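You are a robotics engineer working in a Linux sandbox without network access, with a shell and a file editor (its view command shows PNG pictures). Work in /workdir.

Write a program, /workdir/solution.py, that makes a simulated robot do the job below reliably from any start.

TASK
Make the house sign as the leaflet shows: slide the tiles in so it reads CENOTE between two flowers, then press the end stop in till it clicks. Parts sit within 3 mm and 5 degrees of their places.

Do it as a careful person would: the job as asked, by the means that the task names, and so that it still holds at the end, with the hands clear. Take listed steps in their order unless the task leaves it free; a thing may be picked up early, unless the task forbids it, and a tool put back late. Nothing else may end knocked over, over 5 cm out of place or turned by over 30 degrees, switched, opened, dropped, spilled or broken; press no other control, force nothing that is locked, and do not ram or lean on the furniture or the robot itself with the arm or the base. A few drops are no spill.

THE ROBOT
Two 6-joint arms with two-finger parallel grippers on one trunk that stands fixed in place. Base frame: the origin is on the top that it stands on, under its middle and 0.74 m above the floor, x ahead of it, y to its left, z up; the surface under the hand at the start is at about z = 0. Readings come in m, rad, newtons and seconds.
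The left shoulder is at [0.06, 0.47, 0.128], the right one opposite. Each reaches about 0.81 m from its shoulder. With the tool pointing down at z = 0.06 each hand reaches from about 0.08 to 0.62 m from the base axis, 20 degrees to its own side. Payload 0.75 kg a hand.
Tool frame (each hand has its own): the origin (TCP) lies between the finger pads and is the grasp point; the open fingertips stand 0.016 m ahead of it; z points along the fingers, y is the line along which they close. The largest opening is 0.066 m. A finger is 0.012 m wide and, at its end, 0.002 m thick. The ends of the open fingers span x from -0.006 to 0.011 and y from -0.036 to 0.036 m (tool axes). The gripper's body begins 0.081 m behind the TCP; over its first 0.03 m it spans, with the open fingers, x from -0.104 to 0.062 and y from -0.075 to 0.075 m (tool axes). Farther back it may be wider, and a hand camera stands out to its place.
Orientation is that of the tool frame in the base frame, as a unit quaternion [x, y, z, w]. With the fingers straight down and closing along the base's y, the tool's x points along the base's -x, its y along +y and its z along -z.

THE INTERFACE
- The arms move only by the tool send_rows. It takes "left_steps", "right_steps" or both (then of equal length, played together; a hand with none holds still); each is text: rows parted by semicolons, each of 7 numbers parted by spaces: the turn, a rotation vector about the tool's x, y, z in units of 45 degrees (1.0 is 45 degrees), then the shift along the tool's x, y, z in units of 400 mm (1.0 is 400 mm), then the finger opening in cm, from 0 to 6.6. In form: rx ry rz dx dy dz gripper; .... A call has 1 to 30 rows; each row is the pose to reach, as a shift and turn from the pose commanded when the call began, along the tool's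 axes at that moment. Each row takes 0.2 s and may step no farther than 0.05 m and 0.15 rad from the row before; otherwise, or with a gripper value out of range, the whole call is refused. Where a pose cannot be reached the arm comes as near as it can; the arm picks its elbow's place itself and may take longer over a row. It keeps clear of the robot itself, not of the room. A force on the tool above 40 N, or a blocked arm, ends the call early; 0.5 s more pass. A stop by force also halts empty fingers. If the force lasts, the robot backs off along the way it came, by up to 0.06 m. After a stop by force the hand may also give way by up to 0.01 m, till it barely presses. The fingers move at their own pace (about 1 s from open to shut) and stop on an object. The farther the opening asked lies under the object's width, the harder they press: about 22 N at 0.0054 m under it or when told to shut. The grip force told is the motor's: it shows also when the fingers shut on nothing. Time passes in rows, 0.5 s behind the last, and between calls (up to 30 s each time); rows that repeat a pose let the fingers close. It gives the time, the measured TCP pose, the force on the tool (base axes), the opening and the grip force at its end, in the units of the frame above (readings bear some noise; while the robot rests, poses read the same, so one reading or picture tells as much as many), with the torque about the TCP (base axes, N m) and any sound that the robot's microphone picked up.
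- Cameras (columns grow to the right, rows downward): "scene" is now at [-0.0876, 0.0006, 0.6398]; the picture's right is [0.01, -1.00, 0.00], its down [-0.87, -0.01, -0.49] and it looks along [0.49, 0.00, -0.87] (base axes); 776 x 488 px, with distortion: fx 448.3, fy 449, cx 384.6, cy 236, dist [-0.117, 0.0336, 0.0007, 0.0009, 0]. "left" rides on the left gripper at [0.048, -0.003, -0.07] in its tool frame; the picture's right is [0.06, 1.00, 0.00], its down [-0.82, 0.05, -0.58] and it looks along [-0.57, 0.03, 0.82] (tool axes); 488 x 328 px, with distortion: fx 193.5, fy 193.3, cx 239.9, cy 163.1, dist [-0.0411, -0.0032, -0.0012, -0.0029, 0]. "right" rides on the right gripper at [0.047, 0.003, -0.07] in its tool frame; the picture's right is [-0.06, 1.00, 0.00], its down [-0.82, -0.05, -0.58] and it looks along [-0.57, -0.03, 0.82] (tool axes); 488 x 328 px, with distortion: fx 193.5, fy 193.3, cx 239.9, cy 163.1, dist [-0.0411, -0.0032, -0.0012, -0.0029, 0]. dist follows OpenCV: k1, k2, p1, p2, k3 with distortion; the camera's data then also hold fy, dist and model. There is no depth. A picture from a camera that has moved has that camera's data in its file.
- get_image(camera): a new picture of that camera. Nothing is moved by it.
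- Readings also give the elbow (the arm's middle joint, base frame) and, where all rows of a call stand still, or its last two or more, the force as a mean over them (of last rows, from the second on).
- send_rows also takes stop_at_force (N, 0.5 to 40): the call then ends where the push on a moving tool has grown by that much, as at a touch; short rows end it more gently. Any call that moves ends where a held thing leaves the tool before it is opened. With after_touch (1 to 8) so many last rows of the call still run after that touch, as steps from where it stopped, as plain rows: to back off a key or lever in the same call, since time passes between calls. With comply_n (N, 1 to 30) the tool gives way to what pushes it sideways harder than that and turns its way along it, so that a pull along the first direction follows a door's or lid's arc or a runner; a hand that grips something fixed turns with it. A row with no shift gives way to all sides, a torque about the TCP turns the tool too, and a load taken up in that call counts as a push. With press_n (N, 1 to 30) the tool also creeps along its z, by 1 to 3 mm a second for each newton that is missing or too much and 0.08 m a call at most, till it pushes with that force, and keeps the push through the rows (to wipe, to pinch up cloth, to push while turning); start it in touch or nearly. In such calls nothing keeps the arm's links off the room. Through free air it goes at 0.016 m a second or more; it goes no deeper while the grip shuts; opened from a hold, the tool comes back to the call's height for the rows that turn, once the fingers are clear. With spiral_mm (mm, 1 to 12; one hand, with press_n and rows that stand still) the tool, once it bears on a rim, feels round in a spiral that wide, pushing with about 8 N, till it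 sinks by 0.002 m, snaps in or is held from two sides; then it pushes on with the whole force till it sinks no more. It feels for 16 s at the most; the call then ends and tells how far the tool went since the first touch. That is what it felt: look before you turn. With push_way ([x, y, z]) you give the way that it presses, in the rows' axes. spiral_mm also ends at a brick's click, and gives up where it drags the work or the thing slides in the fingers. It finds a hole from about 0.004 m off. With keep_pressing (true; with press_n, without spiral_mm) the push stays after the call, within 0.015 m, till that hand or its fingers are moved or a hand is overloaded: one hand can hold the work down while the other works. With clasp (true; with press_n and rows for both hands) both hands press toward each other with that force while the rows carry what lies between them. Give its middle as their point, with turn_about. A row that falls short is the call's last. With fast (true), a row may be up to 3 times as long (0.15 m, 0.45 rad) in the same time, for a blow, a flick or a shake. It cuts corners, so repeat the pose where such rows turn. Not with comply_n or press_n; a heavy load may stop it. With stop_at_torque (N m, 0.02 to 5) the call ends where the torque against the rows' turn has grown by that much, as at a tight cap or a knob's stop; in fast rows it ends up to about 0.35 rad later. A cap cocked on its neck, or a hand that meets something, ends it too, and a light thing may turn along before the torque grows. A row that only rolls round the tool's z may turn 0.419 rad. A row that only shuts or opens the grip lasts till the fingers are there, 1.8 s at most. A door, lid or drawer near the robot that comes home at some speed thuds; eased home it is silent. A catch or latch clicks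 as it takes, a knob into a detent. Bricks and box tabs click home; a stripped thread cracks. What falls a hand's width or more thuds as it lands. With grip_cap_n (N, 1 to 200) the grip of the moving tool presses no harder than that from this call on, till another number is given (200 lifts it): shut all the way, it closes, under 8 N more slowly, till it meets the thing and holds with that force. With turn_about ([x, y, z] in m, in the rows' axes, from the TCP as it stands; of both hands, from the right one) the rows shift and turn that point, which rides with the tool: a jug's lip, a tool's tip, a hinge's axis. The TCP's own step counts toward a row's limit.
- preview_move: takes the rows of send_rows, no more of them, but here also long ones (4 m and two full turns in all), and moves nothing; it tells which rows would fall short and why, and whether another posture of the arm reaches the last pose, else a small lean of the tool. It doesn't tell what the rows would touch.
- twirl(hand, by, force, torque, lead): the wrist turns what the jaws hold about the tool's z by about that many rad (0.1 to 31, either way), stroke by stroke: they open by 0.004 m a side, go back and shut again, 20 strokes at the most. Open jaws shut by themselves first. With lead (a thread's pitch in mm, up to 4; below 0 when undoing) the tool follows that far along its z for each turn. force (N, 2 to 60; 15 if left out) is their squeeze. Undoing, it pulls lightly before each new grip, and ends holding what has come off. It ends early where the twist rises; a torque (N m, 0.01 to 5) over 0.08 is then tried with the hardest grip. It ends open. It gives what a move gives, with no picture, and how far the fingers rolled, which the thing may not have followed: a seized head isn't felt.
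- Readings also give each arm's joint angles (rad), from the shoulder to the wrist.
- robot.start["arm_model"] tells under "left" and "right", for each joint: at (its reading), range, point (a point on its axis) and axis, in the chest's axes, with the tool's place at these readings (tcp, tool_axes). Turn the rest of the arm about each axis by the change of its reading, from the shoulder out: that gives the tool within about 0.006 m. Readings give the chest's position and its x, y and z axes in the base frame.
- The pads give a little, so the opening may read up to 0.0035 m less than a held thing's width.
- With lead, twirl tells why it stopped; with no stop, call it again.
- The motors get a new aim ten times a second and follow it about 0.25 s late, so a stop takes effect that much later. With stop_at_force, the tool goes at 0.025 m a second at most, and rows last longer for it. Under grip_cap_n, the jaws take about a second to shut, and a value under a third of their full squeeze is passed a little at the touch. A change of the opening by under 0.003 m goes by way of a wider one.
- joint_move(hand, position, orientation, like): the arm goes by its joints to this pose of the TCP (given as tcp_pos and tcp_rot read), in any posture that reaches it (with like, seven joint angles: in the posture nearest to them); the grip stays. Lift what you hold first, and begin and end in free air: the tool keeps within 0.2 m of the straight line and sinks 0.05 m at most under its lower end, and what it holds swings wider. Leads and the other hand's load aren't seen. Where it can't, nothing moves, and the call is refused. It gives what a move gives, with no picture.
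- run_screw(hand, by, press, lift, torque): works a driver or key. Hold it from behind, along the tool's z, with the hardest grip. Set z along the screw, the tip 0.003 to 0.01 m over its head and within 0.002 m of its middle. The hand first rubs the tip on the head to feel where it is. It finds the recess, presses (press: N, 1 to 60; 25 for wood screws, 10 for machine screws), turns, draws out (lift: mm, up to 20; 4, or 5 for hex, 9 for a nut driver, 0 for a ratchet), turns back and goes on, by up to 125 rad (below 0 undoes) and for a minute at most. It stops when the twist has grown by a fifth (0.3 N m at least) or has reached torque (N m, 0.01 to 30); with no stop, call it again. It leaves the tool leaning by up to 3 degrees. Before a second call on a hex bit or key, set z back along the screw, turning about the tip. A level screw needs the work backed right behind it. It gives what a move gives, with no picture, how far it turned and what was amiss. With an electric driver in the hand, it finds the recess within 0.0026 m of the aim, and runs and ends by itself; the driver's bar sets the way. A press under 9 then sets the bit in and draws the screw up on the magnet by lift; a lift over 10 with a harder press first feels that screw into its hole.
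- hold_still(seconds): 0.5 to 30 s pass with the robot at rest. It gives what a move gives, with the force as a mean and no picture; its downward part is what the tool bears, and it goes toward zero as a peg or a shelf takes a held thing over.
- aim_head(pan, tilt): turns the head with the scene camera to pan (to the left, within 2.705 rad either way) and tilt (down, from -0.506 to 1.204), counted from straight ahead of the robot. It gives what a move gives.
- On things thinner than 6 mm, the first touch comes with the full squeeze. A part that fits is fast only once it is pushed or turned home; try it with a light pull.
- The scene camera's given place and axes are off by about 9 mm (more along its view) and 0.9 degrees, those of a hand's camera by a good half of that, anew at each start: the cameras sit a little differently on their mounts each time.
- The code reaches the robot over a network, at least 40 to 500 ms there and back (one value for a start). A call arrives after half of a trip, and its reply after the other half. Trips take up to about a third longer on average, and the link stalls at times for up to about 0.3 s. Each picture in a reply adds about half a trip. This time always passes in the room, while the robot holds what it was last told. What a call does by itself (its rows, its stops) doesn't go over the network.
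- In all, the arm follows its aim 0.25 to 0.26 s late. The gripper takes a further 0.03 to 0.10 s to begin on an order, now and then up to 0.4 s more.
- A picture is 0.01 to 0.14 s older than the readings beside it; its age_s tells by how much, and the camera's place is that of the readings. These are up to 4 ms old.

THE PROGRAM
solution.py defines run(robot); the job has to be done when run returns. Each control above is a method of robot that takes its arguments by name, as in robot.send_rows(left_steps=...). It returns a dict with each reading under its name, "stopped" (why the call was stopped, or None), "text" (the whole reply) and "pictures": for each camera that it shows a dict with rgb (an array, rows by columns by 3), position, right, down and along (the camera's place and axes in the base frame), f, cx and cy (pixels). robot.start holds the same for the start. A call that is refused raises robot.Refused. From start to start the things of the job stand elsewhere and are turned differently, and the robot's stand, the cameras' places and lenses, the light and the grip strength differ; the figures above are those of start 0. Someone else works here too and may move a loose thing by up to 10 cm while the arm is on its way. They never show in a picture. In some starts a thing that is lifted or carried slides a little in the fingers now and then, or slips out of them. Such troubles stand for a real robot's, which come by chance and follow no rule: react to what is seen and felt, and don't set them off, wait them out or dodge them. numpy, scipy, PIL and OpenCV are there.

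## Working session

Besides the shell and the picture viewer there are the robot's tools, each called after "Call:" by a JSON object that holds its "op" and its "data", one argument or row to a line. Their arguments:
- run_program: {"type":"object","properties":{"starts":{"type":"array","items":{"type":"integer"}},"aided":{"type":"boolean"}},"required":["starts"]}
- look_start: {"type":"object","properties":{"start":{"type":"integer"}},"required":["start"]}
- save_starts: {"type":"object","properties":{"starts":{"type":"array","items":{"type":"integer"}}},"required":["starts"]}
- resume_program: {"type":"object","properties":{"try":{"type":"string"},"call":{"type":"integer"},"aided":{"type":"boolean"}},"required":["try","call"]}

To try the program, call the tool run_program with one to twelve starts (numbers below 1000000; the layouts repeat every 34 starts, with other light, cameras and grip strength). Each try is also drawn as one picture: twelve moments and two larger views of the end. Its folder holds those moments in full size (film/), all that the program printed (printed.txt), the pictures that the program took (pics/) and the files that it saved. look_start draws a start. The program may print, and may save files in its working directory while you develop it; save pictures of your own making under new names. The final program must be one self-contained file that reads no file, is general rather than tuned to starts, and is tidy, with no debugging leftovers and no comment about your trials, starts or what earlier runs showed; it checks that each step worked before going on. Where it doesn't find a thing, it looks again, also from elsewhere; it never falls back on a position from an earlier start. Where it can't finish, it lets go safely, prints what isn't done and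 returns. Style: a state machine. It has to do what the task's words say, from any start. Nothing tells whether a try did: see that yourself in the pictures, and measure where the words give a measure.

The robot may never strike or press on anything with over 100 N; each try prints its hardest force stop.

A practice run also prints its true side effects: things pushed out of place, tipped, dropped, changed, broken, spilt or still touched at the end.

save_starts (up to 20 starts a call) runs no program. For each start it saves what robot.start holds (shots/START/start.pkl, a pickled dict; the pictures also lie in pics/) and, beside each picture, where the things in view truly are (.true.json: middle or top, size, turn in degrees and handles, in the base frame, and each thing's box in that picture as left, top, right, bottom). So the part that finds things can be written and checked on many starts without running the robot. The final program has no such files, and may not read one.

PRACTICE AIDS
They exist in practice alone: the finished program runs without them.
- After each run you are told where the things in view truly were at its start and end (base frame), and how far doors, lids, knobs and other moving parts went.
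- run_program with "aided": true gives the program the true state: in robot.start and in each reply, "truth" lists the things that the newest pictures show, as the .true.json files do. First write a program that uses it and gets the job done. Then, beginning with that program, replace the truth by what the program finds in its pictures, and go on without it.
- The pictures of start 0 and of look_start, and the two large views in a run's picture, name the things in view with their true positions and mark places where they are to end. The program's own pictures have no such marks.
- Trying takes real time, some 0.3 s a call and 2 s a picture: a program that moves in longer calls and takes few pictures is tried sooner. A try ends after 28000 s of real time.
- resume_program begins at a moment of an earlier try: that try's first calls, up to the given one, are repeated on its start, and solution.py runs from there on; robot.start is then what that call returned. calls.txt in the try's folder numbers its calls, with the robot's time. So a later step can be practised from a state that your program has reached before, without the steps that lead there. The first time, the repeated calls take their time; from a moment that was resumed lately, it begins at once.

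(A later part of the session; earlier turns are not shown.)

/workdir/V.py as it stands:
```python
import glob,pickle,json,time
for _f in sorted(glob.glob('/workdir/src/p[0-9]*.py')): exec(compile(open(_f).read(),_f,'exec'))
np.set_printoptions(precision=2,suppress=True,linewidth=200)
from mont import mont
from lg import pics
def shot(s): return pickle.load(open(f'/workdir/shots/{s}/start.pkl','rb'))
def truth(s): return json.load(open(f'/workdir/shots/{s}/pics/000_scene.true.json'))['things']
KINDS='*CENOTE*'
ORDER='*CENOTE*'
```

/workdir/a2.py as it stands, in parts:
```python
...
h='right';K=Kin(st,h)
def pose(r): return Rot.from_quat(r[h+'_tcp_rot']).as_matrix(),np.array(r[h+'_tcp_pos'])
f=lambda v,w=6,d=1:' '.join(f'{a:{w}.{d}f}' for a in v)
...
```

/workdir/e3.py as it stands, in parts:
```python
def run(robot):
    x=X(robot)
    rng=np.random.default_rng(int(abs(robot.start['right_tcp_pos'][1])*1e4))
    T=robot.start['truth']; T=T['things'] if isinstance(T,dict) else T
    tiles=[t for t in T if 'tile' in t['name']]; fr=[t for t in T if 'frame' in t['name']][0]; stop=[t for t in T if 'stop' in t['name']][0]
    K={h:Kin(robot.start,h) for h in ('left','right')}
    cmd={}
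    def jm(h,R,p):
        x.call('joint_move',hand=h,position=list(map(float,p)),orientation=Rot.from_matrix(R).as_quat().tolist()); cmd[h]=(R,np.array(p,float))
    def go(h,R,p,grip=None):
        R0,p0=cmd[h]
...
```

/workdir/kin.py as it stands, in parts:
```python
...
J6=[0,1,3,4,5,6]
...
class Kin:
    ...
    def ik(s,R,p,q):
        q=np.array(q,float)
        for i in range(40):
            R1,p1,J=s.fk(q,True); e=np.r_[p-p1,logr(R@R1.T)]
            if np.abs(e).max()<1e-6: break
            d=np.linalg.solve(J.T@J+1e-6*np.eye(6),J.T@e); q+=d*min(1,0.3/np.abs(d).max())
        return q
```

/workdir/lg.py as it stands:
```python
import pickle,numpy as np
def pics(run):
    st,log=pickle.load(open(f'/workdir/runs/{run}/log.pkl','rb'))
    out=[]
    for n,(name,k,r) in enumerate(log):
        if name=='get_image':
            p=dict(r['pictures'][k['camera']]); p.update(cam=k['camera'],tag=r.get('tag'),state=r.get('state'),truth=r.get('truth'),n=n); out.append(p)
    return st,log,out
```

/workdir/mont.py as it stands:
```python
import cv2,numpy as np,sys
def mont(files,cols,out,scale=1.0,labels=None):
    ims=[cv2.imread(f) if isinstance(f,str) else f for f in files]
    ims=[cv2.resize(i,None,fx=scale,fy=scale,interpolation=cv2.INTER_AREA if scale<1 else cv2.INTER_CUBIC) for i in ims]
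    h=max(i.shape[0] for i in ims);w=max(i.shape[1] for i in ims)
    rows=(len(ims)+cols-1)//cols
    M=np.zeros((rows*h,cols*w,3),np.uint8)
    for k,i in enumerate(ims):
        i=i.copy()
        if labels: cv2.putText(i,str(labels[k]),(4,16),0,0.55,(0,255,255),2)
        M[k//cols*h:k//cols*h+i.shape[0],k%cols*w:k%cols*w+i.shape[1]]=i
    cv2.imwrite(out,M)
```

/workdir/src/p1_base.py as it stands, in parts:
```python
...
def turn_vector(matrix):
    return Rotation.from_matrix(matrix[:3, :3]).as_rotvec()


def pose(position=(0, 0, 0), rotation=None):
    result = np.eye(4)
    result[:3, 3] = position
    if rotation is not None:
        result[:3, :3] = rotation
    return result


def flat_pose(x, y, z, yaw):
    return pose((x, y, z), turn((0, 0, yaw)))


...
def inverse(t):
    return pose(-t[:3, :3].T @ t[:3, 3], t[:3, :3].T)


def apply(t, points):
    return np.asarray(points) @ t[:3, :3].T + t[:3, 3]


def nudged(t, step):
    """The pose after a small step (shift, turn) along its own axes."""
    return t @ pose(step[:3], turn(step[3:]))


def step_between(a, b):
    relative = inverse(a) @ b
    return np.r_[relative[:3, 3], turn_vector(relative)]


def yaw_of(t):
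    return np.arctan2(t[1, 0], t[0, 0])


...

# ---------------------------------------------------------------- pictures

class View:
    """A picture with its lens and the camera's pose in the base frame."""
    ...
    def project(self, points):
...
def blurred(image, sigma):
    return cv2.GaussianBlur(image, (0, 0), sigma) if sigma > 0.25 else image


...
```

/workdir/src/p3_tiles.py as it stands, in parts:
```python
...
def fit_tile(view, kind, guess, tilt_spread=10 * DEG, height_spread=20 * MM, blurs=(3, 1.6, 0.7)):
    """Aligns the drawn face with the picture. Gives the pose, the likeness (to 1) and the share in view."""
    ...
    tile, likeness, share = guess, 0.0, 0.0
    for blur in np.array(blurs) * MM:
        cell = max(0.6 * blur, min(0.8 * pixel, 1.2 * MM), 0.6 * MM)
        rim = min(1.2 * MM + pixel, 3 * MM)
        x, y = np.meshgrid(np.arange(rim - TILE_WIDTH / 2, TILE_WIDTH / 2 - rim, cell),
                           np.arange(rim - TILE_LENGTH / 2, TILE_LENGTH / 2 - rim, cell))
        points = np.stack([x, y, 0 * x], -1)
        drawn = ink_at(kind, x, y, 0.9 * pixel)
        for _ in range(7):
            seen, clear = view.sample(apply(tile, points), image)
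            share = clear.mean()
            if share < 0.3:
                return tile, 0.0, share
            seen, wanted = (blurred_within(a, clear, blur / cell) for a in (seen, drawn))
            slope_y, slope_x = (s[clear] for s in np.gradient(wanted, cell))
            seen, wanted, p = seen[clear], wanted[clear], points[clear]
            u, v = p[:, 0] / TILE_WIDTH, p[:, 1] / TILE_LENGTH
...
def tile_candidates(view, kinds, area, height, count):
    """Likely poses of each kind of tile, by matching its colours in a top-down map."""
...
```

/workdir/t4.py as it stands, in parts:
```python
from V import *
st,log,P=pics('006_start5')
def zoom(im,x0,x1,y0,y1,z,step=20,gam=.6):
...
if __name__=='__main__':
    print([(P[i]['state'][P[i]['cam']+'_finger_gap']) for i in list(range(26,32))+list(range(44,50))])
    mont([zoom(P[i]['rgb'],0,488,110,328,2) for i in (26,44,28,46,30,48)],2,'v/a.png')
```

View /workdir/v/a.png

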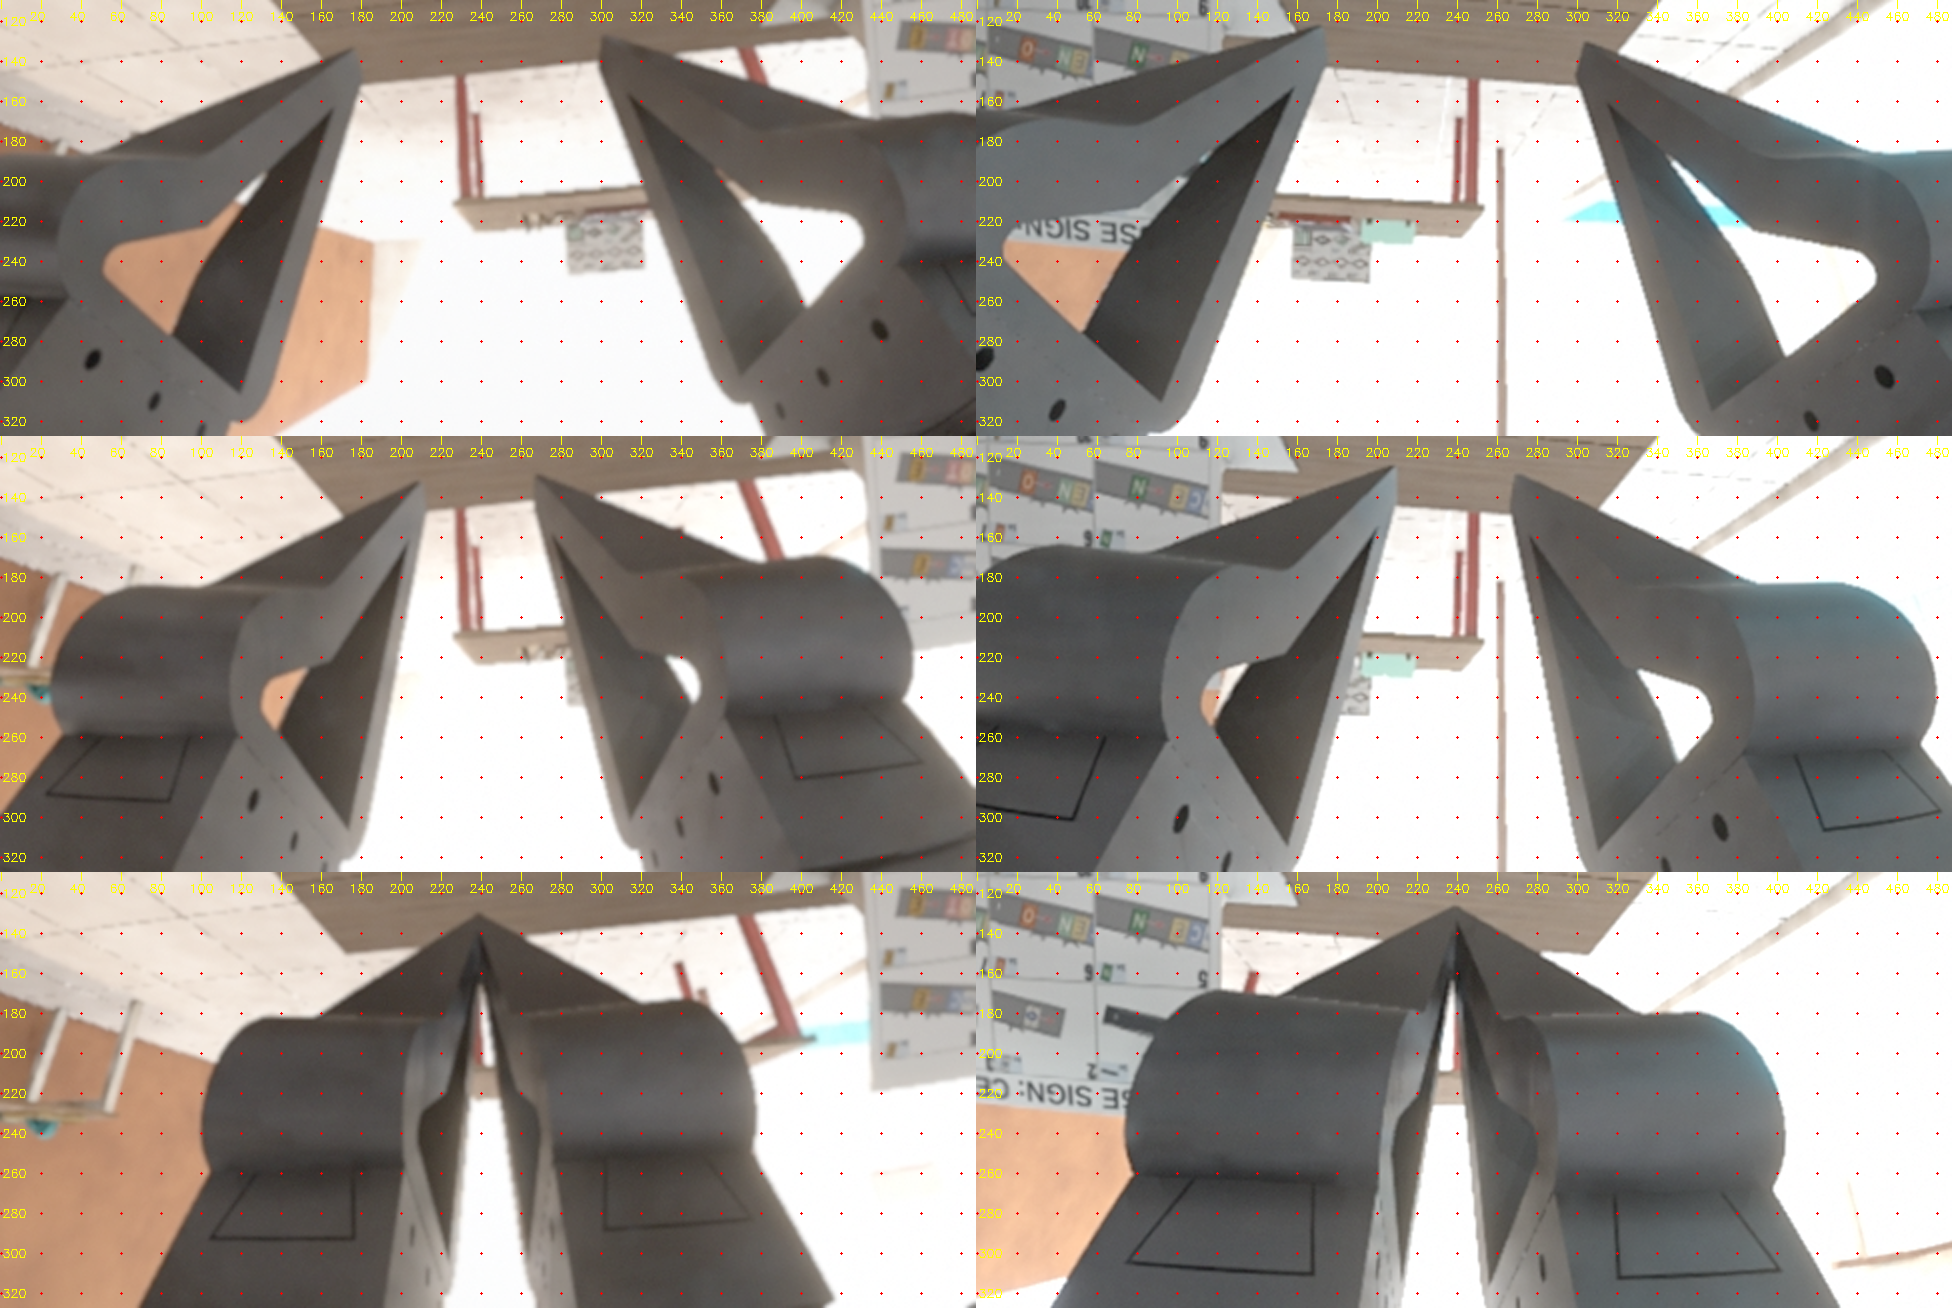

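```bash
cd /workdir; cat > src/p2_edges.py <<'E'

# ---------------------------------------------------------------- fitting outlines to pictures

def edge_samples(segments, spacing):
    """Points along segments, with the way that each segment runs and its number."""
    points, ways, numbers = [], [], []
    for number, (a, b) in enumerate(np.asarray(segments, float)):
        length = np.linalg.norm(b - a)
        count = max(2, int(length / spacing))
        points.append(a + (b - a) * ((np.arange(count) + 0.5) / count)[:, None])
        ways.append(np.tile((b - a) / length, (count, 1)))
        numbers += [number] * count
    return np.concatenate(points), np.concatenate(ways), np.array(numbers)


def seek_edges(view, image, points, ways, reach):
    """Looks across an outline for the rise of the image from its left side to its right.

    Gives each point's normal in the picture, the edge's offset along it and the rise per pixel (0 if unseen).
    """
    pixels = view.project(points)
    along = view.project(points + 0.5 * MM * ways) - pixels
    along /= np.linalg.norm(along, axis=1)[:, None] + 1e-9
    normals = np.c_[-along[:, 1], along[:, 0]]
    offsets = np.arange(-reach - 2, reach + 2.01, 0.5)
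    grid = (pixels[:, None] + offsets[None, :, None] * normals[:, None]).astype(np.float32)
    profile = sum(cv2.remap(image, grid + np.float32(side * along[:, None]), None, cv2.INTER_LINEAR)
                  for side in (-1.5, 0, 1.5)) / 3
    clear = ndimage.minimum_filter1d(cv2.remap(view.clear, grid, None, cv2.INTER_LINEAR), 7, axis=1) > 0.99
    rise = 2 * ndimage.gaussian_filter1d(profile, 1.4, axis=1, order=1, mode="nearest") * clear
    best = (rise * np.exp(-0.5 * (offsets / (reach + 1)) ** 2))[:, 1:-1].argmax(1) + 1
    rows = np.arange(len(points))
    for _ in range(2):
        best = np.clip(best + (rise[rows, best + 1] > rise[rows, best]) - (rise[rows, best - 1] > rise[rows, best]),
                       1, len(offsets) - 2)
    before, peak, after = (rise[rows, best + k] for k in (-1, 0, 1))
    offset = offsets[best] + 0.25 * (before - after) / np.minimum(before - 2 * peak + after, -1e-6)
    good = (peak >= np.maximum(before, after)) & clear[rows, best - 1] & clear[rows, best + 1] & clear[:, len(offsets) // 2]
    return normals, np.where(good, offset, 0), np.where(good, np.maximum(peak, 0), 0)


def edge_slopes(view, thing, local, normals):
    """How far points of a thing move across their edges, in pixels, for each small step of its pose."""
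    now = view.project(apply(thing, local))
    return np.stack([((view.project(apply(nudged(thing, step), local)) - now) * normals).sum(1) / 1e-5
                     for step in np.eye(6) * 1e-5], 1)


def robust_step(slopes, offsets, weights, scale, stiffness, pull):
    """The step that best explains the offsets (pixels) while a prior pulls toward its guess."""
    step = np.zeros(slopes.shape[1])
    for width in (3 * scale, 1.5 * scale, scale, scale):
        weight = weights / (1 + ((offsets - slopes @ step) / width) ** 2) ** 2 / scale ** 2
        information = (slopes.T * weight) @ slopes
        step = np.linalg.solve(information + stiffness, (slopes.T * weight) @ offsets + stiffness @ pull)
    return step, information

E
cat > t5.py <<'E'
from V import *
from scipy.optimize import least_squares
st,log,P=pics('006_start5')
def toolview(p,state,h):
    v=View(p); T=pose(state[h+'_tcp_pos'],Rotation.from_quat(state[h+'_tcp_rot']).as_matrix()); v.pose=inverse(T)@v.pose; v.gap=state[h+'_finger_gap']; return v
G=[[toolview(P[i],P[i]['state'],P[i]['cam']) for i in r] for r in (range(26,30),range(44,48))]
for g in G: print(g[0].pose[:3,3]*1e3,g[0].pose[:3,:3].round(4).tolist())
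import os
for s in range(40):
    d=shot(s)
    for h in ('right','left'): G.append([toolview(d['pictures'][h],d,h)])
for h in (0,1): 
    A=np.array([g[0].pose[:3,3] for g in G[2+h::2]])*1e3; print(A.mean(0),A.std(0))
v=G[0][0]
def tri(a,b):
    f=lambda X:np.r_[v.project(X*[1,-1,1]/1e3-[0,.033,0]+d0)-a,v.project(X/1e3+[0,.033,0]+d0)-b]
    return least_squares(f,[0,0,-10.]).x
d0=np.zeros(3)
A=tri((176.3,133.3),(301.3,126.8));Cc=tri((180.3,149.7),(300.3,143.8));D=tri((131,310),(356,302.3));B=tri((57.5,185),(430,169))
print(A,Cc,D,B)
pickle.dump(None,open('/dev/null','wb'))
# lines: ridge A->B, end C->A, inner D->C
L0=np.array([[A,B],[Cc,A],[D,Cc]])
def segs(L,gap):
    r=L/1e3+[0,gap/2,0]; l=(r*[1,-1,1])[:,::-1]
    return np.concatenate([r,l])
def trim(S):
    f=np.array([[.04,.85],[.2,.8],[.05,.97]]); f=np.r_[f,1-f[:,::-1]]
    return S[:,:1]+(S[:,1:]-S[:,:1])*f[...,None]
poses=[np.eye(4) for g in G]; L=L0.copy()
stiff=np.diag(1/np.r_[[3*MM]*3,[.3*DEG]*3]**2)
def meas(v,T,L,reach):
    S=trim(segs(L,v.gap)); f=[np.linspace(0,1,n) for n in (25,4,25)*2]
    pts=np.concatenate([a+(b-a)*t[:,None] for (a,b),t in zip(S,f)]); w=np.concatenate([np.tile((b-a)/np.linalg.norm(b-a),(len(t),1)) for (a,b),t in zip(S,f)])
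    if reach is None: return pts
    img=-np.log(v.rgb.max(2)+20) if reach>3 else -np.sqrt(v.rgb.max(2))/4
    n,o,r=seek_edges(v,img,apply(T,pts),w@T[:3,:3].T,reach)
    return pts,n,o,np.clip(r/.08,0,1)**2
for it in range(5):
    for k,g in enumerate(G):
        for reach in ((30,20,12,6,3) if it==0 else (5,3,2)):
            M=[meas(v,poses[k],L,reach) for v in g]
            J=np.concatenate([edge_slopes(v,poses[k],m[0],m[1]) for v,m in zip(g,M)]); o=np.concatenate([m[2] for m in M]); w=np.concatenate([m[3] for m in M])
            st_,_=robust_step(J,o,w*.3,max(.5,reach/4),stiff,step_between(poses[k],np.eye(4))); poses[k]=nudged(poses[k],st_)
    obs=[[ (lambda m:(v.project(apply(poses[k],m[0]))+m[1]*m[2][:,None],m[1],np.sqrt(m[3])))(meas(v,poses[k],L,2)) for v in g] for k,g in enumerate(G)]
    def f(x):
        Lx=x[:18].reshape(3,2,3); out=[(Lx-L).ravel()*.05]
        for k,g in enumerate(G):
            s=x[18+6*k:24+6*k]*[MM,MM,MM,DEG,DEG,DEG]; T=nudged(poses[k],s); out.append(step_between(np.eye(4),T)*np.sqrt(np.diag(stiff))*.5)
            for v,(q,n,w) in zip(g,obs[k]): out.append(((v.project(apply(T,meas(v,T,Lx,None)))-q)*n).sum(1)*w*(1 if k<2 else .5))
        return np.concatenate(out)
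    from scipy.sparse import lil_matrix
    x0=np.r_[L.ravel(),np.zeros(6*len(G))]; S=lil_matrix((len(f(x0)),len(x0))); S[:,:18]=1; r0=18
    for k,g in enumerate(G): n=6+108*len(g); S[r0:r0+n,18+6*k:24+6*k]=1; r0+=n
    from scipy.optimize._numdiff import approx_derivative
    x=x0
    for j in range(2):
        J=approx_derivative(f,x,sparsity=S,abs_step=1e-3,method='2-point').toarray(); r=f(x); w=1/(1+(r/.5)**2); w[:18]=1
        x=x-np.linalg.solve((J.T*w)@J,(J.T*w)@r)
    L=x[:18].reshape(3,2,3); poses=[nudged(T,x[18+6*k:24+6*k]*[MM,MM,MM,DEG,DEG,DEG]) for k,T in enumerate(poses)]
    E=np.array([step_between(np.eye(4),T) for T in poses])/[MM,MM,MM,DEG,DEG,DEG]
    print(it,np.median(np.abs(f(x))),L.reshape(6,3).round(2).tolist(),E.mean(0),E.std(0))
print(E[:14])
E
OMP_NUM_THREADS=1 python3 t5.py
```

```text
[ 46.8    3.01 -70.53] [[-0.059, -0.8176, -0.5728], [0.9983, -0.0477, -0.0347], [0.0011, -0.5738, 0.819]]
[ 46.95  -3.15 -70.4 ] [[0.0603, -0.8168, -0.5738], [0.9982, 0.0505, 0.033], [0.0021, -0.5747, 0.8183]]
[ 47.13   2.91 -70.38] [0.3  0.3  0.25]
[ 47.27  -3.04 -70.27] [0.45 0.4  0.17]
[ 9.46 -4.89  8.76] [-2.06 -2.74 13.64] [-14.5   -2.07 -51.58] [ -0.22  41.62 -13.32]
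0 2.8413779426896335 [[3.46, 22.71, 3.48], [12.22, 40.71, -38.95], [9.91, -4.28, 7.34], [18.21, -4.49, 7.08], [-19.63, 0.93, -68.59], [1.24, -2.77, 11.53]] [ 0.6  -0.16 -0.78  0.09 -0.02  0.06] [3.38 2.57 3.36 0.26 0.23 0.25]
1 0.8505167644816846 [[10.35, 16.5, -7.14], [16.01, 34.37, -40.6], [8.06, -1.41, 14.85], [16.98, -4.63, 7.57], [-24.76, 2.61, -85.26], [3.35, -2.79, 18.05]] [-0.12 -0.16  0.09  0.11  0.01  0.11] [3.34 2.57 3.22 0.26 0.22 0.31]
2 0.3299206403424718 [[11.74, 13.25, -7.23], [18.96, 33.22, -47.39], [7.03, -0.66, 16.18], [18.3, -4.26, 9.67], [-34.84, 5.64, -111.56], [2.76, -2.11, 20.44]] [-0.37 -0.18 -0.    0.09  0.01  0.1 ] [3.3  2.58 3.33 0.23 0.19 0.3 ]
3 0.1588414661602309 [[12.46, 13.75, -9.37], [21.37, 35.89, -56.71], [7.57, -0.44, 16.31], [19.89, -3.68, 12.83], [-43.36, 8.8, -127.5], [0.34, -0.97, 18.37]] [-0.45 -0.24 -0.02  0.08  0.    0.05] [3.3  2.7  3.32 0.2  0.18 0.29]
4 0.05314456132444215 [[13.33, 14.42, -12.54], [23.58, 39.55, -66.72], [10.0, -0.53, 18.4], [22.4, -3.52, 14.32], [-53.41, 13.14, -139.16], [-2.12, -0.0, 15.06]] [-0.48 -0.25  0.13  0.07  0.    0.05] [3.35 2.78 3.58 0.21 0.15 0.28]
[[-5.64 -0.29  6.17  0.54 -0.05  0.43]
 [-1.19 -1.11  1.82  0.17 -0.1   0.19]
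 [-2.16 -2.71  1.82  0.43  0.14 -0.09]
 [ 3.97  2.53 -4.72  0.1  -0.13  0.11]
 [-1.45  2.55 -1.18  0.28  0.04 -0.29]
 [ 2.52 -0.67  4.12 -0.01  0.05 -0.14]
 [-0.61 -0.73 -1.36 -0.27  0.19  0.1 ]
 [ 2.81  2.2  -2.77  0.13  0.24  0.27]
 [-1.17  1.5   0.86 -0.5  -0.04  0.18]
 [-2.63 -0.73 -1.4  -0.18  0.13  0.07]
 [-3.75 -0.22 -6.11 -0.13  0.12  0.03]
 [ 1.2  -0.77 -4.64  0.04  0.35 -0.05]
 [-5.64 -0.22  7.43  0.2  -0.06  0.37]
 [-1.61 -1.21  3.93  0.2  -0.01  0.23]]
```

```bash
cd /workdir; python3 - <<'E'
s=open('t5.py').read()
a=s.index("def tri(a,b)"); b=s.index("def segs")
s=s[:a]+'''def tri(a,b,y):
    f=lambda X:np.r_[v.project(np.r_[X[0],-y-33,X[1]]/1e3+d0)-a,v.project(np.r_[X[0],y+33,X[1]]/1e3+d0)-b]
    X=least_squares(f,[0,-10.]).x; return np.array([X[0],y,X[1]])
d0=np.array([-5.6,-.3,7.5])/1e3
A=tri((176.3,133.3),(301.3,126.8),1.25);Cc=tri((180.3,149.7),(300.3,143.8),.6);D=tri((131,310),(356,302.3),3);B=tri((57.5,185),(430,169),22)
print(A,Cc,D,B)
L0=np.array([A,B,Cc,D])
'''+s[b:]
s=s.replace("r=L/1e3+[0,gap/2,0]","r=L[[[0,1],[2,0],[3,2]]]/1e3+[0,gap/2,0]")
s=s.replace("x[:18].reshape(3,2,3)","x[:12].reshape(4,3)").replace("18+6","12+6").replace("24+6","18+6").replace("(Lx-L).ravel()*.05","((Lx-L)*[[.02]*3,[.02,.02,9],[.02]*3,[.02,.02,9]]).ravel()").replace(":18]",":12]").replace("r0=18","r0=12").replace("L.reshape(6,3)","L")
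s=s.replace("poses=[np.eye(4) for g in G]","poses=[np.eye(4) for g in G]; poses[0]=pose(d0)").replace("(5,3,2)","(12,8,5,3,2)").replace("range(5)","range(7)")
s+='''
ims=[]
for k in (0,1,2,3,4,5,6,7,8):
    v=G[k][0]; z=3; im=cv2.resize((255*(v.rgb[100:240,120:360,::-1]/255)**.6).astype(np.uint8),None,fx=z,fy=z,interpolation=cv2.INTER_CUBIC)
    for q in v.project(apply(poses[k],meas(v,poses[k],L,None))): cv2.circle(im,tuple(((q-[120,100]+.5)*z).astype(int).tolist()),1,(0,0,255),-1)
    ims.append(im)
mont(ims[:6],2,'v/a.png')
'''
open('t5.py','w').write(s)
E
OMP_NUM_THREADS=1 python3 t5.py
```

```text
[ 46.8    3.01 -70.53] [[-0.059, -0.8176, -0.5728], [0.9983, -0.0477, -0.0347], [0.0011, -0.5738, 0.819]]
[ 46.95  -3.15 -70.4 ] [[0.0603, -0.8168, -0.5738], [0.9982, 0.0505, 0.033], [0.0021, -0.5747, 0.8183]]
[ 47.13   2.91 -70.38] [0.3  0.3  0.25]
[ 47.27  -3.04 -70.27] [0.45 0.4  0.17]
[ 6.94  1.25 18.5 ] [-1.85  0.6  15.43] [-18.94   3.   -55.98] [ 17.76  22.   -35.89]
0 0.469319856476249 [[8.06, 0.87, 16.04], [18.73, 22.4, -35.89], [-1.22, 0.18, 13.94], [-24.04, 5.9, -55.98]] [-0.19 -0.82  0.3   0.1  -0.01 -0.14] [3.21 2.85 3.85 0.3  0.23 0.62]
1 0.2206065668339326 [[8.57, 0.69, 15.37], [18.75, 23.2, -35.89], [-1.01, 0.1, 13.98], [-26.28, 7.12, -55.98]] [-0.31 -0.81  0.1   0.14 -0.01 -0.07] [3.21 2.83 4.02 0.37 0.26 0.44]
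2 0.10416525876040242 [[8.67, 0.64, 15.32], [18.78, 23.35, -35.89], [-0.98, 0.11, 14.1], [-26.51, 7.25, -55.98]] [-0.35 -0.82 -0.01  0.14  0.   -0.07] [3.21 2.82 4.03 0.38 0.26 0.44]
3 0.08631552391552424 [[8.72, 0.61, 15.25], [18.79, 23.4, -35.89], [-0.98, 0.12, 14.15], [-26.54, 7.27, -55.98]] [-0.36 -0.81 -0.04  0.14  0.   -0.07] [3.21 2.82 4.03 0.38 0.26 0.43]
4 0.08345725969122081 [[8.73, 0.61, 15.24], [18.8, 23.4, -35.89], [-0.98, 0.12, 14.15], [-26.54, 7.27, -55.98]] [-0.36 -0.81 -0.05  0.14  0.   -0.07] [3.21 2.82 4.03 0.38 0.26 0.43]
5 0.08409719174176403 [[8.73, 0.61, 15.24], [18.8, 23.39, -35.89], [-0.98, 0.12, 14.15], [-26.54, 7.27, -55.98]] [-0.36 -0.81 -0.05  0.14  0.   -0.07] [3.21 2.82 4.03 0.38 0.26 0.43]
6 0.08463394382832176 [[8.73, 0.61, 15.25], [18.8, 23.39, -35.89], [-0.98, 0.12, 14.15], [-26.54, 7.27, -55.98]] [-0.36 -0.81 -0.05  0.14  0.   -0.07] [3.21 2.82 4.03 0.38 0.26 0.43]
[[ -6.84  -0.39   9.35   0.53   0.53   0.35]
 [ -2.73  -1.09   5.67   0.39   0.25   0.36]
 [ -3.16  -2.94   4.13   0.68   0.49  -0.08]
 [  4.58   2.76   6.98   0.33  -0.1    0.23]
 [ -2.65   2.5    1.13   0.31   0.05  -0.3 ]
 [  1.37  -1.17   5.25  -0.05   0.38  -0.99]
 [ -1.52  -0.92   0.75  -0.31   0.53  -0.  ]
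 [  1.83   2.24  -0.97   0.64   0.34   0.56]
 [ -2.41   1.46   3.11  -0.7   -0.11   0.04]
 [  3.69   3.47 -11.79   0.14  -0.53  -0.4 ]
 [ -5.03  -0.15  -3.49  -0.48   0.05  -0.14]
 [  0.16  -0.76  -2.63   0.21   0.43   0.02]
 [ -2.91  -3.42  -1.07  -0.12   0.09  -1.41]
 [  0.67  -4.43  -3.44   0.28  -0.04  -0.62]]
```

View /workdir/v/a.png

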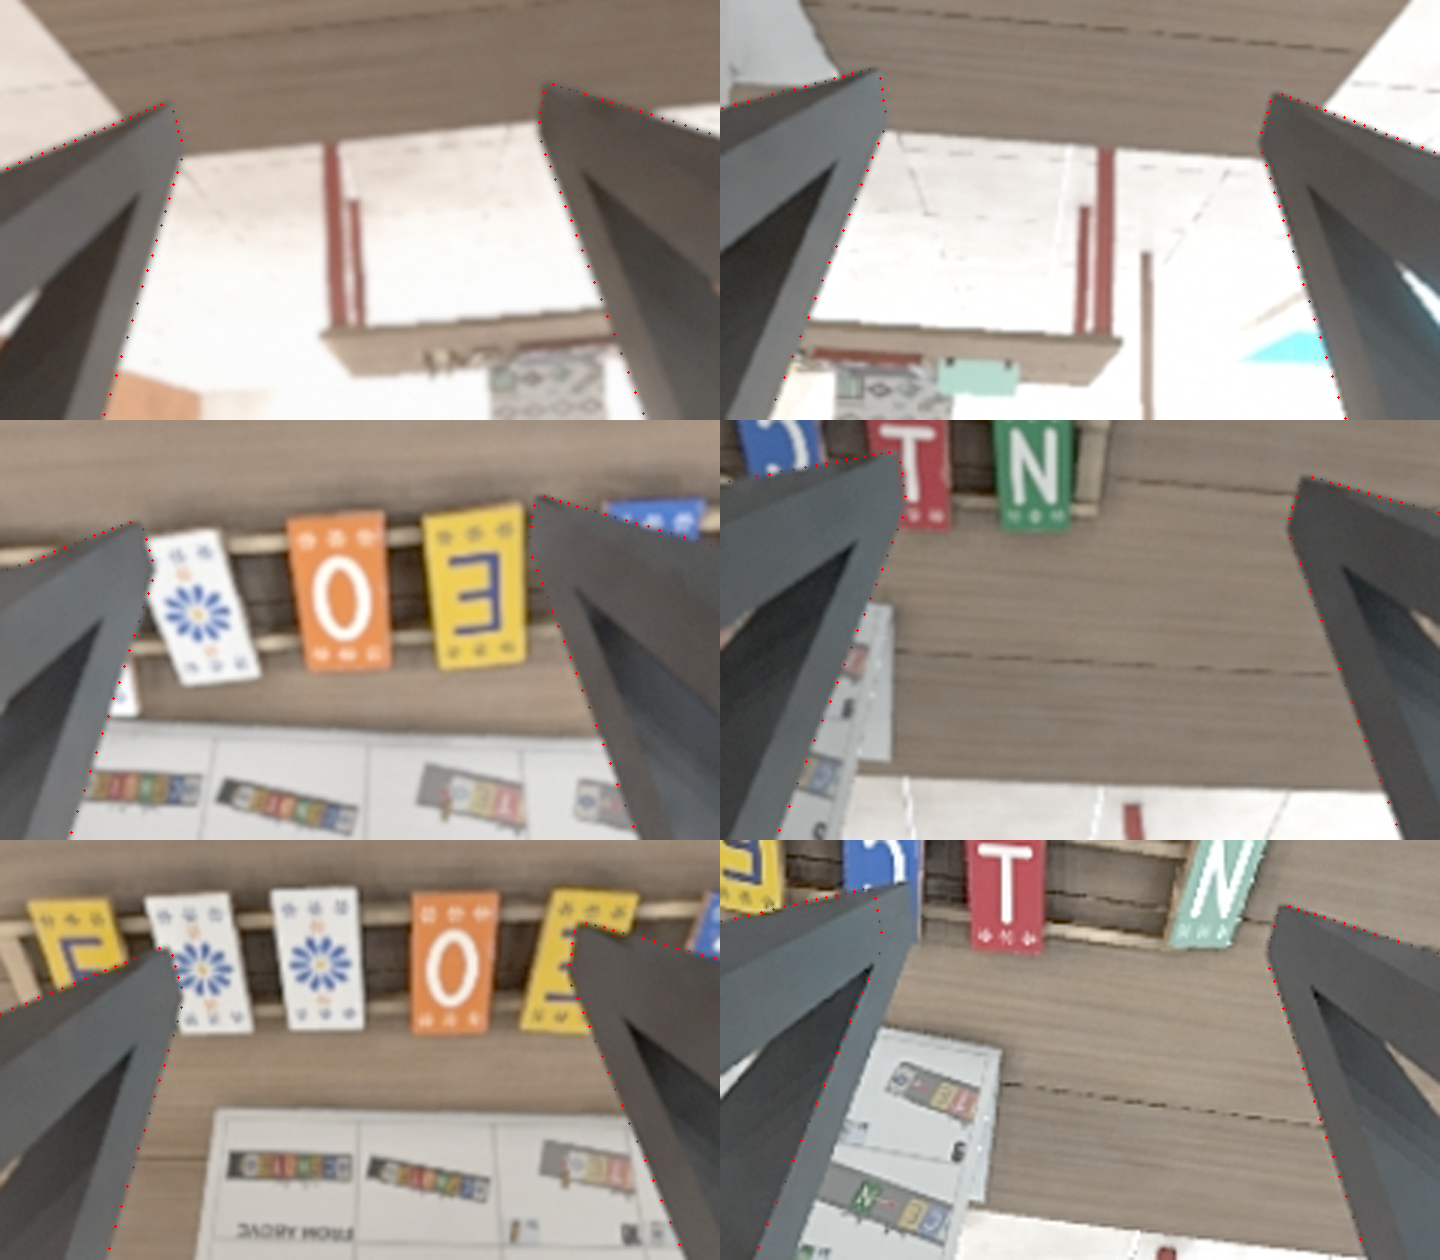

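```bash
cd /workdir; cat > src/p25_fingers.py <<'E'

# ---------------------------------------------------------------- the fingers in a hand's camera

# Corners of one finger's outline in tool axes, y counted from its pad: tip (two), knuckle, root.
TIP_NEAR, TIP_FAR = np.array([8.73, 0.61, 15.25]) * MM, np.array([-0.98, 0.12, 14.15]) * MM
KNUCKLE, ROOT = np.array([18.8, 23.4, -35.9]) * MM, np.array([-26.5, 7.3, -56.0]) * MM
TIP = np.array([3.9, 0, 15.5]) * MM


def finger_outline(opening):
    """Sample points and their ways; the finger lies to the right of each, as seen in the picture."""
    parts = []
    for a, b, first, last, count in ((TIP_NEAR, KNUCKLE, 0.04, 0.7, 22), (TIP_FAR, TIP_NEAR, 0.2, 0.8, 4),
                                     (ROOT, TIP_FAR, 0.05, 0.97, 25)):
        points = a + (b - a) * np.linspace(first, last, count)[:, None] + (0, opening / 2, 0)
        ways = np.tile((b - a) / np.linalg.norm(b - a), (count, 1))
        parts += [(points, ways), (points * (1, -1, 1), ways * (-1, 1, -1))]
    return [np.concatenate(part) for part in zip(*parts)]


def fit_fingers(views, openings):
    """Where the fingers are against their reading, for views whose poses are in tool axes.

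    Gives that pose and the share of the outline that was found on it.
    """
    outlines = [finger_outline(opening) for opening in openings]
    images = [-np.sqrt(view.rgb.max(2)) for view in views]
    steps = np.arange(-16, 16.1, 2) * MM
    shifts = np.stack(np.meshgrid(steps, steps[3:-3], steps), -1).reshape(-1, 1, 3)
    score = 0
    for view, image, (points, ways) in zip(views, images, outlines):
        normals = seek_edges(view, image, points, ways, 1)[0]
        pixels, smooth = view.project(points + shifts), blurred(image, 1.5)
        inner, outer = (cv2.remap(smooth, np.float32(pixels + side * normals), None, cv2.INTER_LINEAR,
                                  borderMode=cv2.BORDER_REPLICATE) for side in (4, -4))
        score = score + np.clip(inner - outer, -1.5, 1.5).mean(1)
    fingers = pose(shifts[np.argmax(score), 0])
    stiffness = np.diag(1 / np.r_[[5 * MM] * 3, [0.3 * DEG] * 3] ** 2)
    for reach in (9, 6, 4, 2, 2):
        rows = []
        for view, image, (points, ways) in zip(views, images, outlines):
            normals, offsets, rises = seek_edges(view, image, apply(fingers, points), ways @ fingers[:3, :3].T, reach)
            rows.append((edge_slopes(view, fingers, points, normals), offsets, np.clip(rises / 0.35, 0, 1) ** 2))
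        slopes, offsets, weights = (np.concatenate(part) for part in zip(*rows))
        fingers = nudged(fingers, robust_step(slopes, offsets, 0.15 * weights, max(0.5, reach / 4), stiffness,
                                              step_between(fingers, np.eye(4)))[0])
    return fingers, np.mean((np.abs(offsets) < 0.8) & (weights > 0.3))


def hide(view, corners, margin):
    """Marks the outline through these points as not in plain view."""
    outline = np.round(view.project(corners)).astype(np.int32)
    cv2.fillPoly(view.clear, [outline], 0)
    cv2.polylines(view.clear, [outline], True, 0, 2 * margin + 1)


def hide_fingers(view, tool, opening):
    height, width = view.clear.shape
    corners = np.array([TIP_NEAR + 0.72 * (KNUCKLE - TIP_NEAR), TIP_NEAR, TIP_FAR, ROOT]) + (0, opening / 2, 0)
    for side in (1, -1):
        pixels = view.project(apply(tool, corners * (1, side, 1)))
        border = width / 2 * (1 + 1.2 * side)
        rest = [(pixels[-1, 0], 1.2 * height), (border, 1.2 * height), (border, pixels[0, 1] - 12)]
        outline = np.round(np.vstack([pixels, rest])).astype(np.int32)
        cv2.fillPoly(view.clear, [outline], 0)
        cv2.polylines(view.clear, [outline], True, 0, 5)

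E
cat > ana.py <<'E'
from V import *
from kin import Kin,J6
def readpose(state,h): return pose(state[h+'_tcp_pos'],Rotation.from_quat(state[h+'_tcp_rot']).as_matrix())
def mounts(P):
    M={}
    for h in ('left','right'):
        F=[p for p in P if p['cam']==h and p['tag']=='finger']
        if not F: continue
        vs=[];op=[]
        for p in (F[0],F[min(2,len(F)-1)]):
            v=View(p); v.pose=inverse(readpose(p['state'],h))@v.pose; vs.append(v); op.append(p['state'][h+'_finger_gap'])
        f,q=fit_fingers(vs,op); M[h]=inverse(f)@vs[0].pose
        print(h,'mount',step_between(np.eye(4),f)/[MM,MM,MM,DEG,DEG,DEG],q)
    return M
def handview(p,M):
    h=p['cam']; v=View(p); T=readpose(p['state'],h); v.pose=T@M[h]; v.tool=T; hide_fingers(v,T,p['state'][h+'_finger_gap']); return v
def tilepose(t): return flat_pose(*(np.array(t['centre'])+[0,0,.004]),t['yaw']*DEG)
def true_tool(p,M,T0):
    v=handview(p,M); c=v.tool[:3,3]; out=[]
    for k,t in zip('*CENOTE*',T0):
        tp=tilepose(t)
        if t['tilt'] or gap(tp,v.tool)>0.12: continue
        a=tp[:2,3]
        g=tile_candidates(v,k,(a[0]-.09,a[0]+.09,a[1]-.09,a[1]+.09),0.02,3)[k]
        g=[x for x in g if gap(x,tp)<.035]
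        if not g: continue
        f,l,sh=fit_tile(v,k,flat_pose(*g[0][:3,3],yaw_of(tp)))
        if l>.9 and sh>.7: out.append((gap(f,v.tool),k,l,sh,tp@inverse(f)@v.tool))
    return v,sorted(out,key=lambda x:x[0])
if __name__=='__main__':
    st,log,P=pics('006_start5'); M=mounts(P)
    T0=[t for t in st['truth'] if 'tile' in t['name']]
    for i,p in enumerate(P):
        if p['tag']!='tile': continue
        h=p['cam'];K=Kin(st,h); v,o=true_tool(p,M,T0); q=K.ik(v.tool[:3,:3],v.tool[:3,3],np.array(p['state'][h+'_joint angles'])[J6])
        for d,k,l,sh,T in o[:2]:
            qt=K.ik(T[:3,:3],T[:3,3],q)
            print(i,h[0],k,f'{l:.2f} {sh:.1f}','dp',(T[:3,3]-v.tool[:3,3])*1e3,'dr',turn_vector(T@inverse(v.tool))/DEG,'dq',(qt-q)/DEG,'q',q.round(1))
E
OMP_NUM_THREADS=1 python3 ana.py
```

```text
left mount [-2.83 -1.1   5.72  0.19  0.03  0.17] 0.9166666666666666
right mount [-6.88 -0.39  9.31  0.2   0.25  0.08] 0.9656862745098039
1 r E 0.99 1.0 dp [-0.06  3.57 -3.7 ] dr [-1.1  -2.69 -3.66] dq [ 0.86 -1.13  1.84 -0.44 -3.38  4.62] q [0.4 0.3 1.8 0.1 1.4 0.3]
2 r E 0.99 1.0 dp [ 0.3   3.37 -1.05] dr [ 0.95 -1.3  -3.34] dq [ 0.29 -0.53  0.92  0.35 -2.01  3.44] q [0.5 0.1 2.  0.  1.1 0.2]
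3 r E 0.99 1.0 dp [-0.52  3.25 -0.76] dr [ 1.3  -1.4  -3.43] dq [ 0.24 -0.83  1.24  0.55 -2.28  3.38] q [ 0.5  0.1  2.  -0.   1.1 -1.1]
3 r * 0.96 1.0 dp [-0.34  4.3  -2.11] dr [ 1.07 -0.8  -3.08] dq [ 0.32 -0.21  0.73  0.68 -1.77  3.05] q [ 0.5  0.1  2.  -0.   1.1 -1.1]
4 r * 0.99 1.0 dp [-0.7   3.85 -3.13] dr [-0.51 -1.64 -3.72] dq [ 0.52 -0.72  1.41  0.08 -2.55  4.05] q [0.5 0.4 1.6 0.2 1.5 0.5]
4 r E 1.00 0.7 dp [-1.24  5.13 -4.01] dr [-1.75 -2.27 -3.41] dq [ 1.33 -0.55  1.2  -1.11 -2.52  5.09] q [0.5 0.4 1.6 0.2 1.5 0.5]
5 r * 0.98 1.0 dp [ 0.24  4.68 -1.16] dr [ 1.68 -1.3  -3.3 ] dq [ 0.2  -0.6   1.12  0.75 -2.59  3.1 ] q [0.6 0.2 1.8 0.  1.1 0.5]
5 r E 1.00 0.8 dp [ 0.34  4.86 -1.57] dr [ 1.01 -1.84 -3.4 ] dq [ 0.66 -0.53  1.1  -0.24 -2.65  4.17] q [0.6 0.2 1.8 0.  1.1 0.5]
6 r * 0.99 1.0 dp [-0.15  4.18 -0.98] dr [ 1.13 -1.63 -3.58] dq [ 0.53 -0.67  1.2  -0.05 -2.51  4.12] q [0.6 0.2 1.8 0.  1.1 1.1]
7 r * 0.99 1.0 dp [-2.61  5.28 -2.97] dr [-0.55 -1.64 -3.47] dq [ 0.81 -0.92  1.85 -0.39 -2.73  3.99] q [0.7 0.7 1.  0.2 1.7 0.7]
7 r O 0.99 1.0 dp [-1.81  5.43 -2.51] dr [-0.55 -1.24 -3.54] dq [ 0.66 -0.53  1.16 -0.13 -2.13  3.99] q [0.7 0.7 1.  0.2 1.7 0.7]
8 r * 0.98 1.0 dp [-1.69  3.96 -0.69] dr [ 1.66 -2.17 -3.39] dq [ 0.66 -1.4   2.44 -0.46 -3.75  4.18] q [0.8 0.5 1.4 0.  1.3 1.3]
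8 r O 1.00 0.7 dp [-1.36  5.32  0.74] dr [ 0.2  -2.01 -3.6 ] dq [ 1.07 -0.44  0.55 -1.27 -1.58  5.07] q [0.8 0.5 1.4 0.  1.3 1.3]
9 r * 0.98 1.0 dp [-1.44  3.96 -1.52] dr [ 1.69 -1.66 -3.2 ] dq [ 0.47 -1.05  2.02 -0.03 -3.35  3.67] q [0.8 0.5 1.5 0.  1.2 1.3]
10 r O 0.99 1.0 dp [3.45 8.37 6.21] dr [ 2.73 -1.46 -3.54] dq [-0.22 -3.37  5.14  1.07 -5.51  2.12] q [0.8 1.1 0.3 0.3 2.  0.9]
10 r E 0.99 1.0 dp [2.04 8.34 7.36] dr [ 2.66 -2.66 -3.49] dq [ 0.19 -5.64  9.08 -0.06 -7.91  1.68] q [0.8 1.1 0.3 0.3 2.  0.9]
11 r O 0.99 1.0 dp [-1.6   4.54 -0.6 ] dr [ 2.08 -2.26 -3.19] dq [ 0.64 -1.83  3.36 -0.55 -4.54  3.92] q [1.  0.7 1.  0.  1.5 1.4]
11 r E 0.99 0.7 dp [-0.92  4.69 -0.42] dr [ 1.77 -1.52 -3.28] dq [ 0.42 -1.17  2.14 -0.1  -3.31  3.7 ] q [1.  0.7 1.  0.  1.5 1.4]
12 r O 0.98 1.0 dp [-1.69  6.35 -1.13] dr [ 0.54  0.3  -2.71] dq [ 0.3   0.89 -1.4   0.62  0.21  2.92] q [ 1.   0.7  1.  -0.   1.5 -1.3]
32 l N 1.00 1.0 dp [ 0.44 -2.43 -5.  ] dr [ 0.66 -1.36  1.55] dq [ 0.58 -0.1   0.9  -0.45 -2.05  2.2 ] q [0.5 0.3 1.7 0.1 1.4 0.4]
32 l T 1.00 0.7 dp [ 1.24 -3.46 -4.88] dr [ 1.3  -0.82  1.34] dq [ 0.82  0.59 -0.08 -0.76 -1.01  2.53] q [0.5 0.3 1.7 0.1 1.4 0.4]
33 l N 0.99 1.0 dp [-1.04 -2.94 -2.7 ] dr [ 1.18 -2.43  1.51] dq [ 1.68 -0.52  1.27 -2.4  -2.17  4.28] q [0.5 0.1 1.9 0.  1.2 0.5]
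33 l T 1.00 0.8 dp [ 0.4  -3.07 -1.2 ] dr [ 1.14 -1.27  1.37] dq [ 1.23  0.14  0.06 -1.68 -0.68  3.34] q [0.5 0.1 1.9 0.  1.2 0.5]
34 l N 1.00 1.0 dp [-0.95 -3.26 -2.85] dr [-0.02 -1.72  1.42] dq [ 1.06 -0.34  1.08 -1.11 -2.12  3.05] q [ 0.6  0.1  2.   0.   1.1 -1.1]
34 l T 0.99 1.0 dp [-0.55 -3.89 -2.14] dr [ 0.42 -1.36  1.5 ] dq [ 1.17  0.03  0.42 -1.24 -1.26  3.3 ] q [ 0.6  0.1  2.   0.   1.1 -1.1]
35 l T 0.99 1.0 dp [-0.68 -1.86 -4.53] dr [ 0.68 -1.28  1.72] dq [ 0.53 -0.35  1.2  -0.59 -1.95  2.21] q [0.6 0.5 1.4 0.2 1.6 0.6]
35 l C 1.00 0.8 dp [-0.11 -2.15 -3.85] dr [ 1.41 -0.84  1.77] dq [ 0.64  0.25  0.16 -0.86 -0.79  2.69] q [0.6 0.5 1.4 0.2 1.6 0.6]
36 l T 0.99 1.0 dp [-0.71 -3.36 -3.97] dr [ 1.28 -2.3   1.55] dq [ 1.55  0.14  0.63 -2.61 -1.55  4.26] q [0.7 0.3 1.7 0.  1.2 0.6]
36 l C 1.00 0.7 dp [ 0.23 -2.41 -2.98] dr [ 0.59 -0.76  1.54] dq [ 0.63  0.44 -0.07 -0.92 -0.55  2.58] q [0.7 0.3 1.7 0.  1.2 0.6]
37 l T 0.99 1.0 dp [-1.19 -3.76 -3.02] dr [ 0.13 -1.45  1.47] dq [ 1.02 -0.02  0.66 -1.12 -1.58  3.01] q [ 0.7  0.3  1.8 -0.   1.1 -1.1]
37 l C 1.00 0.9 dp [-0.83 -3.27 -2.25] dr [ 0.12 -1.1   1.5 ] dq [ 0.81  0.05  0.4  -0.84 -1.14  2.7 ] q [ 0.7  0.3  1.8 -0.   1.1 -1.1]
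38 l C 1.00 1.0 dp [-0.33 -1.06 -4.79] dr [ 0.03 -0.69  2.1 ] dq [ 0.07 -0.43  1.53  0.11 -2.05  1.81] q [0.7 0.6 1.2 0.2 1.6 0.7]
38 l T 0.99 0.8 dp [ 0.01 -0.61 -4.11] dr [-0.52 -0.41  2.13] dq [-0.22 -0.57  1.7   0.62 -2.15  1.4 ] q [0.7 0.6 1.2 0.2 1.6 0.7]
39 l C 1.00 1.0 dp [-0.72 -2.99 -3.23] dr [ 0.09 -1.51  1.62] dq [ 0.8  -0.09  0.79 -1.12 -1.63  2.8 ] q [0.8 0.4 1.5 0.  1.3 0.3]
39 l T 1.00 0.8 dp [-2.66 -1.88 -3.24] dr [-1.28 -3.14  1.08] dq [ 1.02 -1.83  3.58 -1.48 -4.8   2.65] q [0.8 0.4 1.5 0.  1.3 0.3]
40 l C 1.00 1.0 dp [-1.57 -3.45 -3.45] dr [-0.69 -0.98  1.55] dq [ 0.55 -0.16  0.96 -0.28 -1.94  2.22] q [ 0.9  0.4  1.5 -0.   1.2 -1.1]
40 l E 0.99 0.8 dp [-1.44 -3.98 -4.27] dr [-0.86 -1.08  1.27] dq [ 0.57 -0.14  1.09 -0.26 -2.3   1.96] q [ 0.9  0.4  1.5 -0.   1.2 -1.1]
41 l E 1.00 1.0 dp [-1.32 -3.48 -4.45] dr [ 1.32 -0.76  1.94] dq [ 0.64  0.71 -0.66 -0.81 -0.21  2.63] q [0.8 0.9 0.6 0.3 1.9 0.9]
41 l O 1.00 0.7 dp [-0.74 -3.26 -3.73] dr [ 1.25 -0.54  1.72] dq [ 0.53  1.08 -1.47 -0.63  0.38  2.45] q [0.8 0.9 0.6 0.3 1.9 0.9]
42 l E 0.99 1.0 dp [-1.11 -2.79 -3.65] dr [ 0.43 -1.11  1.74] dq [ 0.67  0.35  0.07 -1.04 -0.71  2.65] q [1.  0.7 1.1 0.  1.4 1.2]
42 l O 1.00 0.7 dp [-0.55 -2.42 -2.6 ] dr [ 0.61 -0.91  1.15] dq [ 0.59  0.51 -0.42 -1.01 -0.12  1.97] q [1.  0.7 1.1 0.  1.4 1.2]
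43 l E 0.99 1.0 dp [-1.95 -3.59 -3.32] dr [-1.03 -0.85  1.45] dq [ 0.42 -0.51  1.52 -0.06 -2.33  1.89] q [ 1.   0.7  1.  -0.   1.5 -1.1]
43 l O 0.99 0.7 dp [-2.31 -4.17 -2.51] dr [-0.11 -1.26  1.57] dq [ 0.8  -0.    0.47 -0.89 -1.22  2.53] q [ 1.   0.7  1.  -0.   1.5 -1.1]
```

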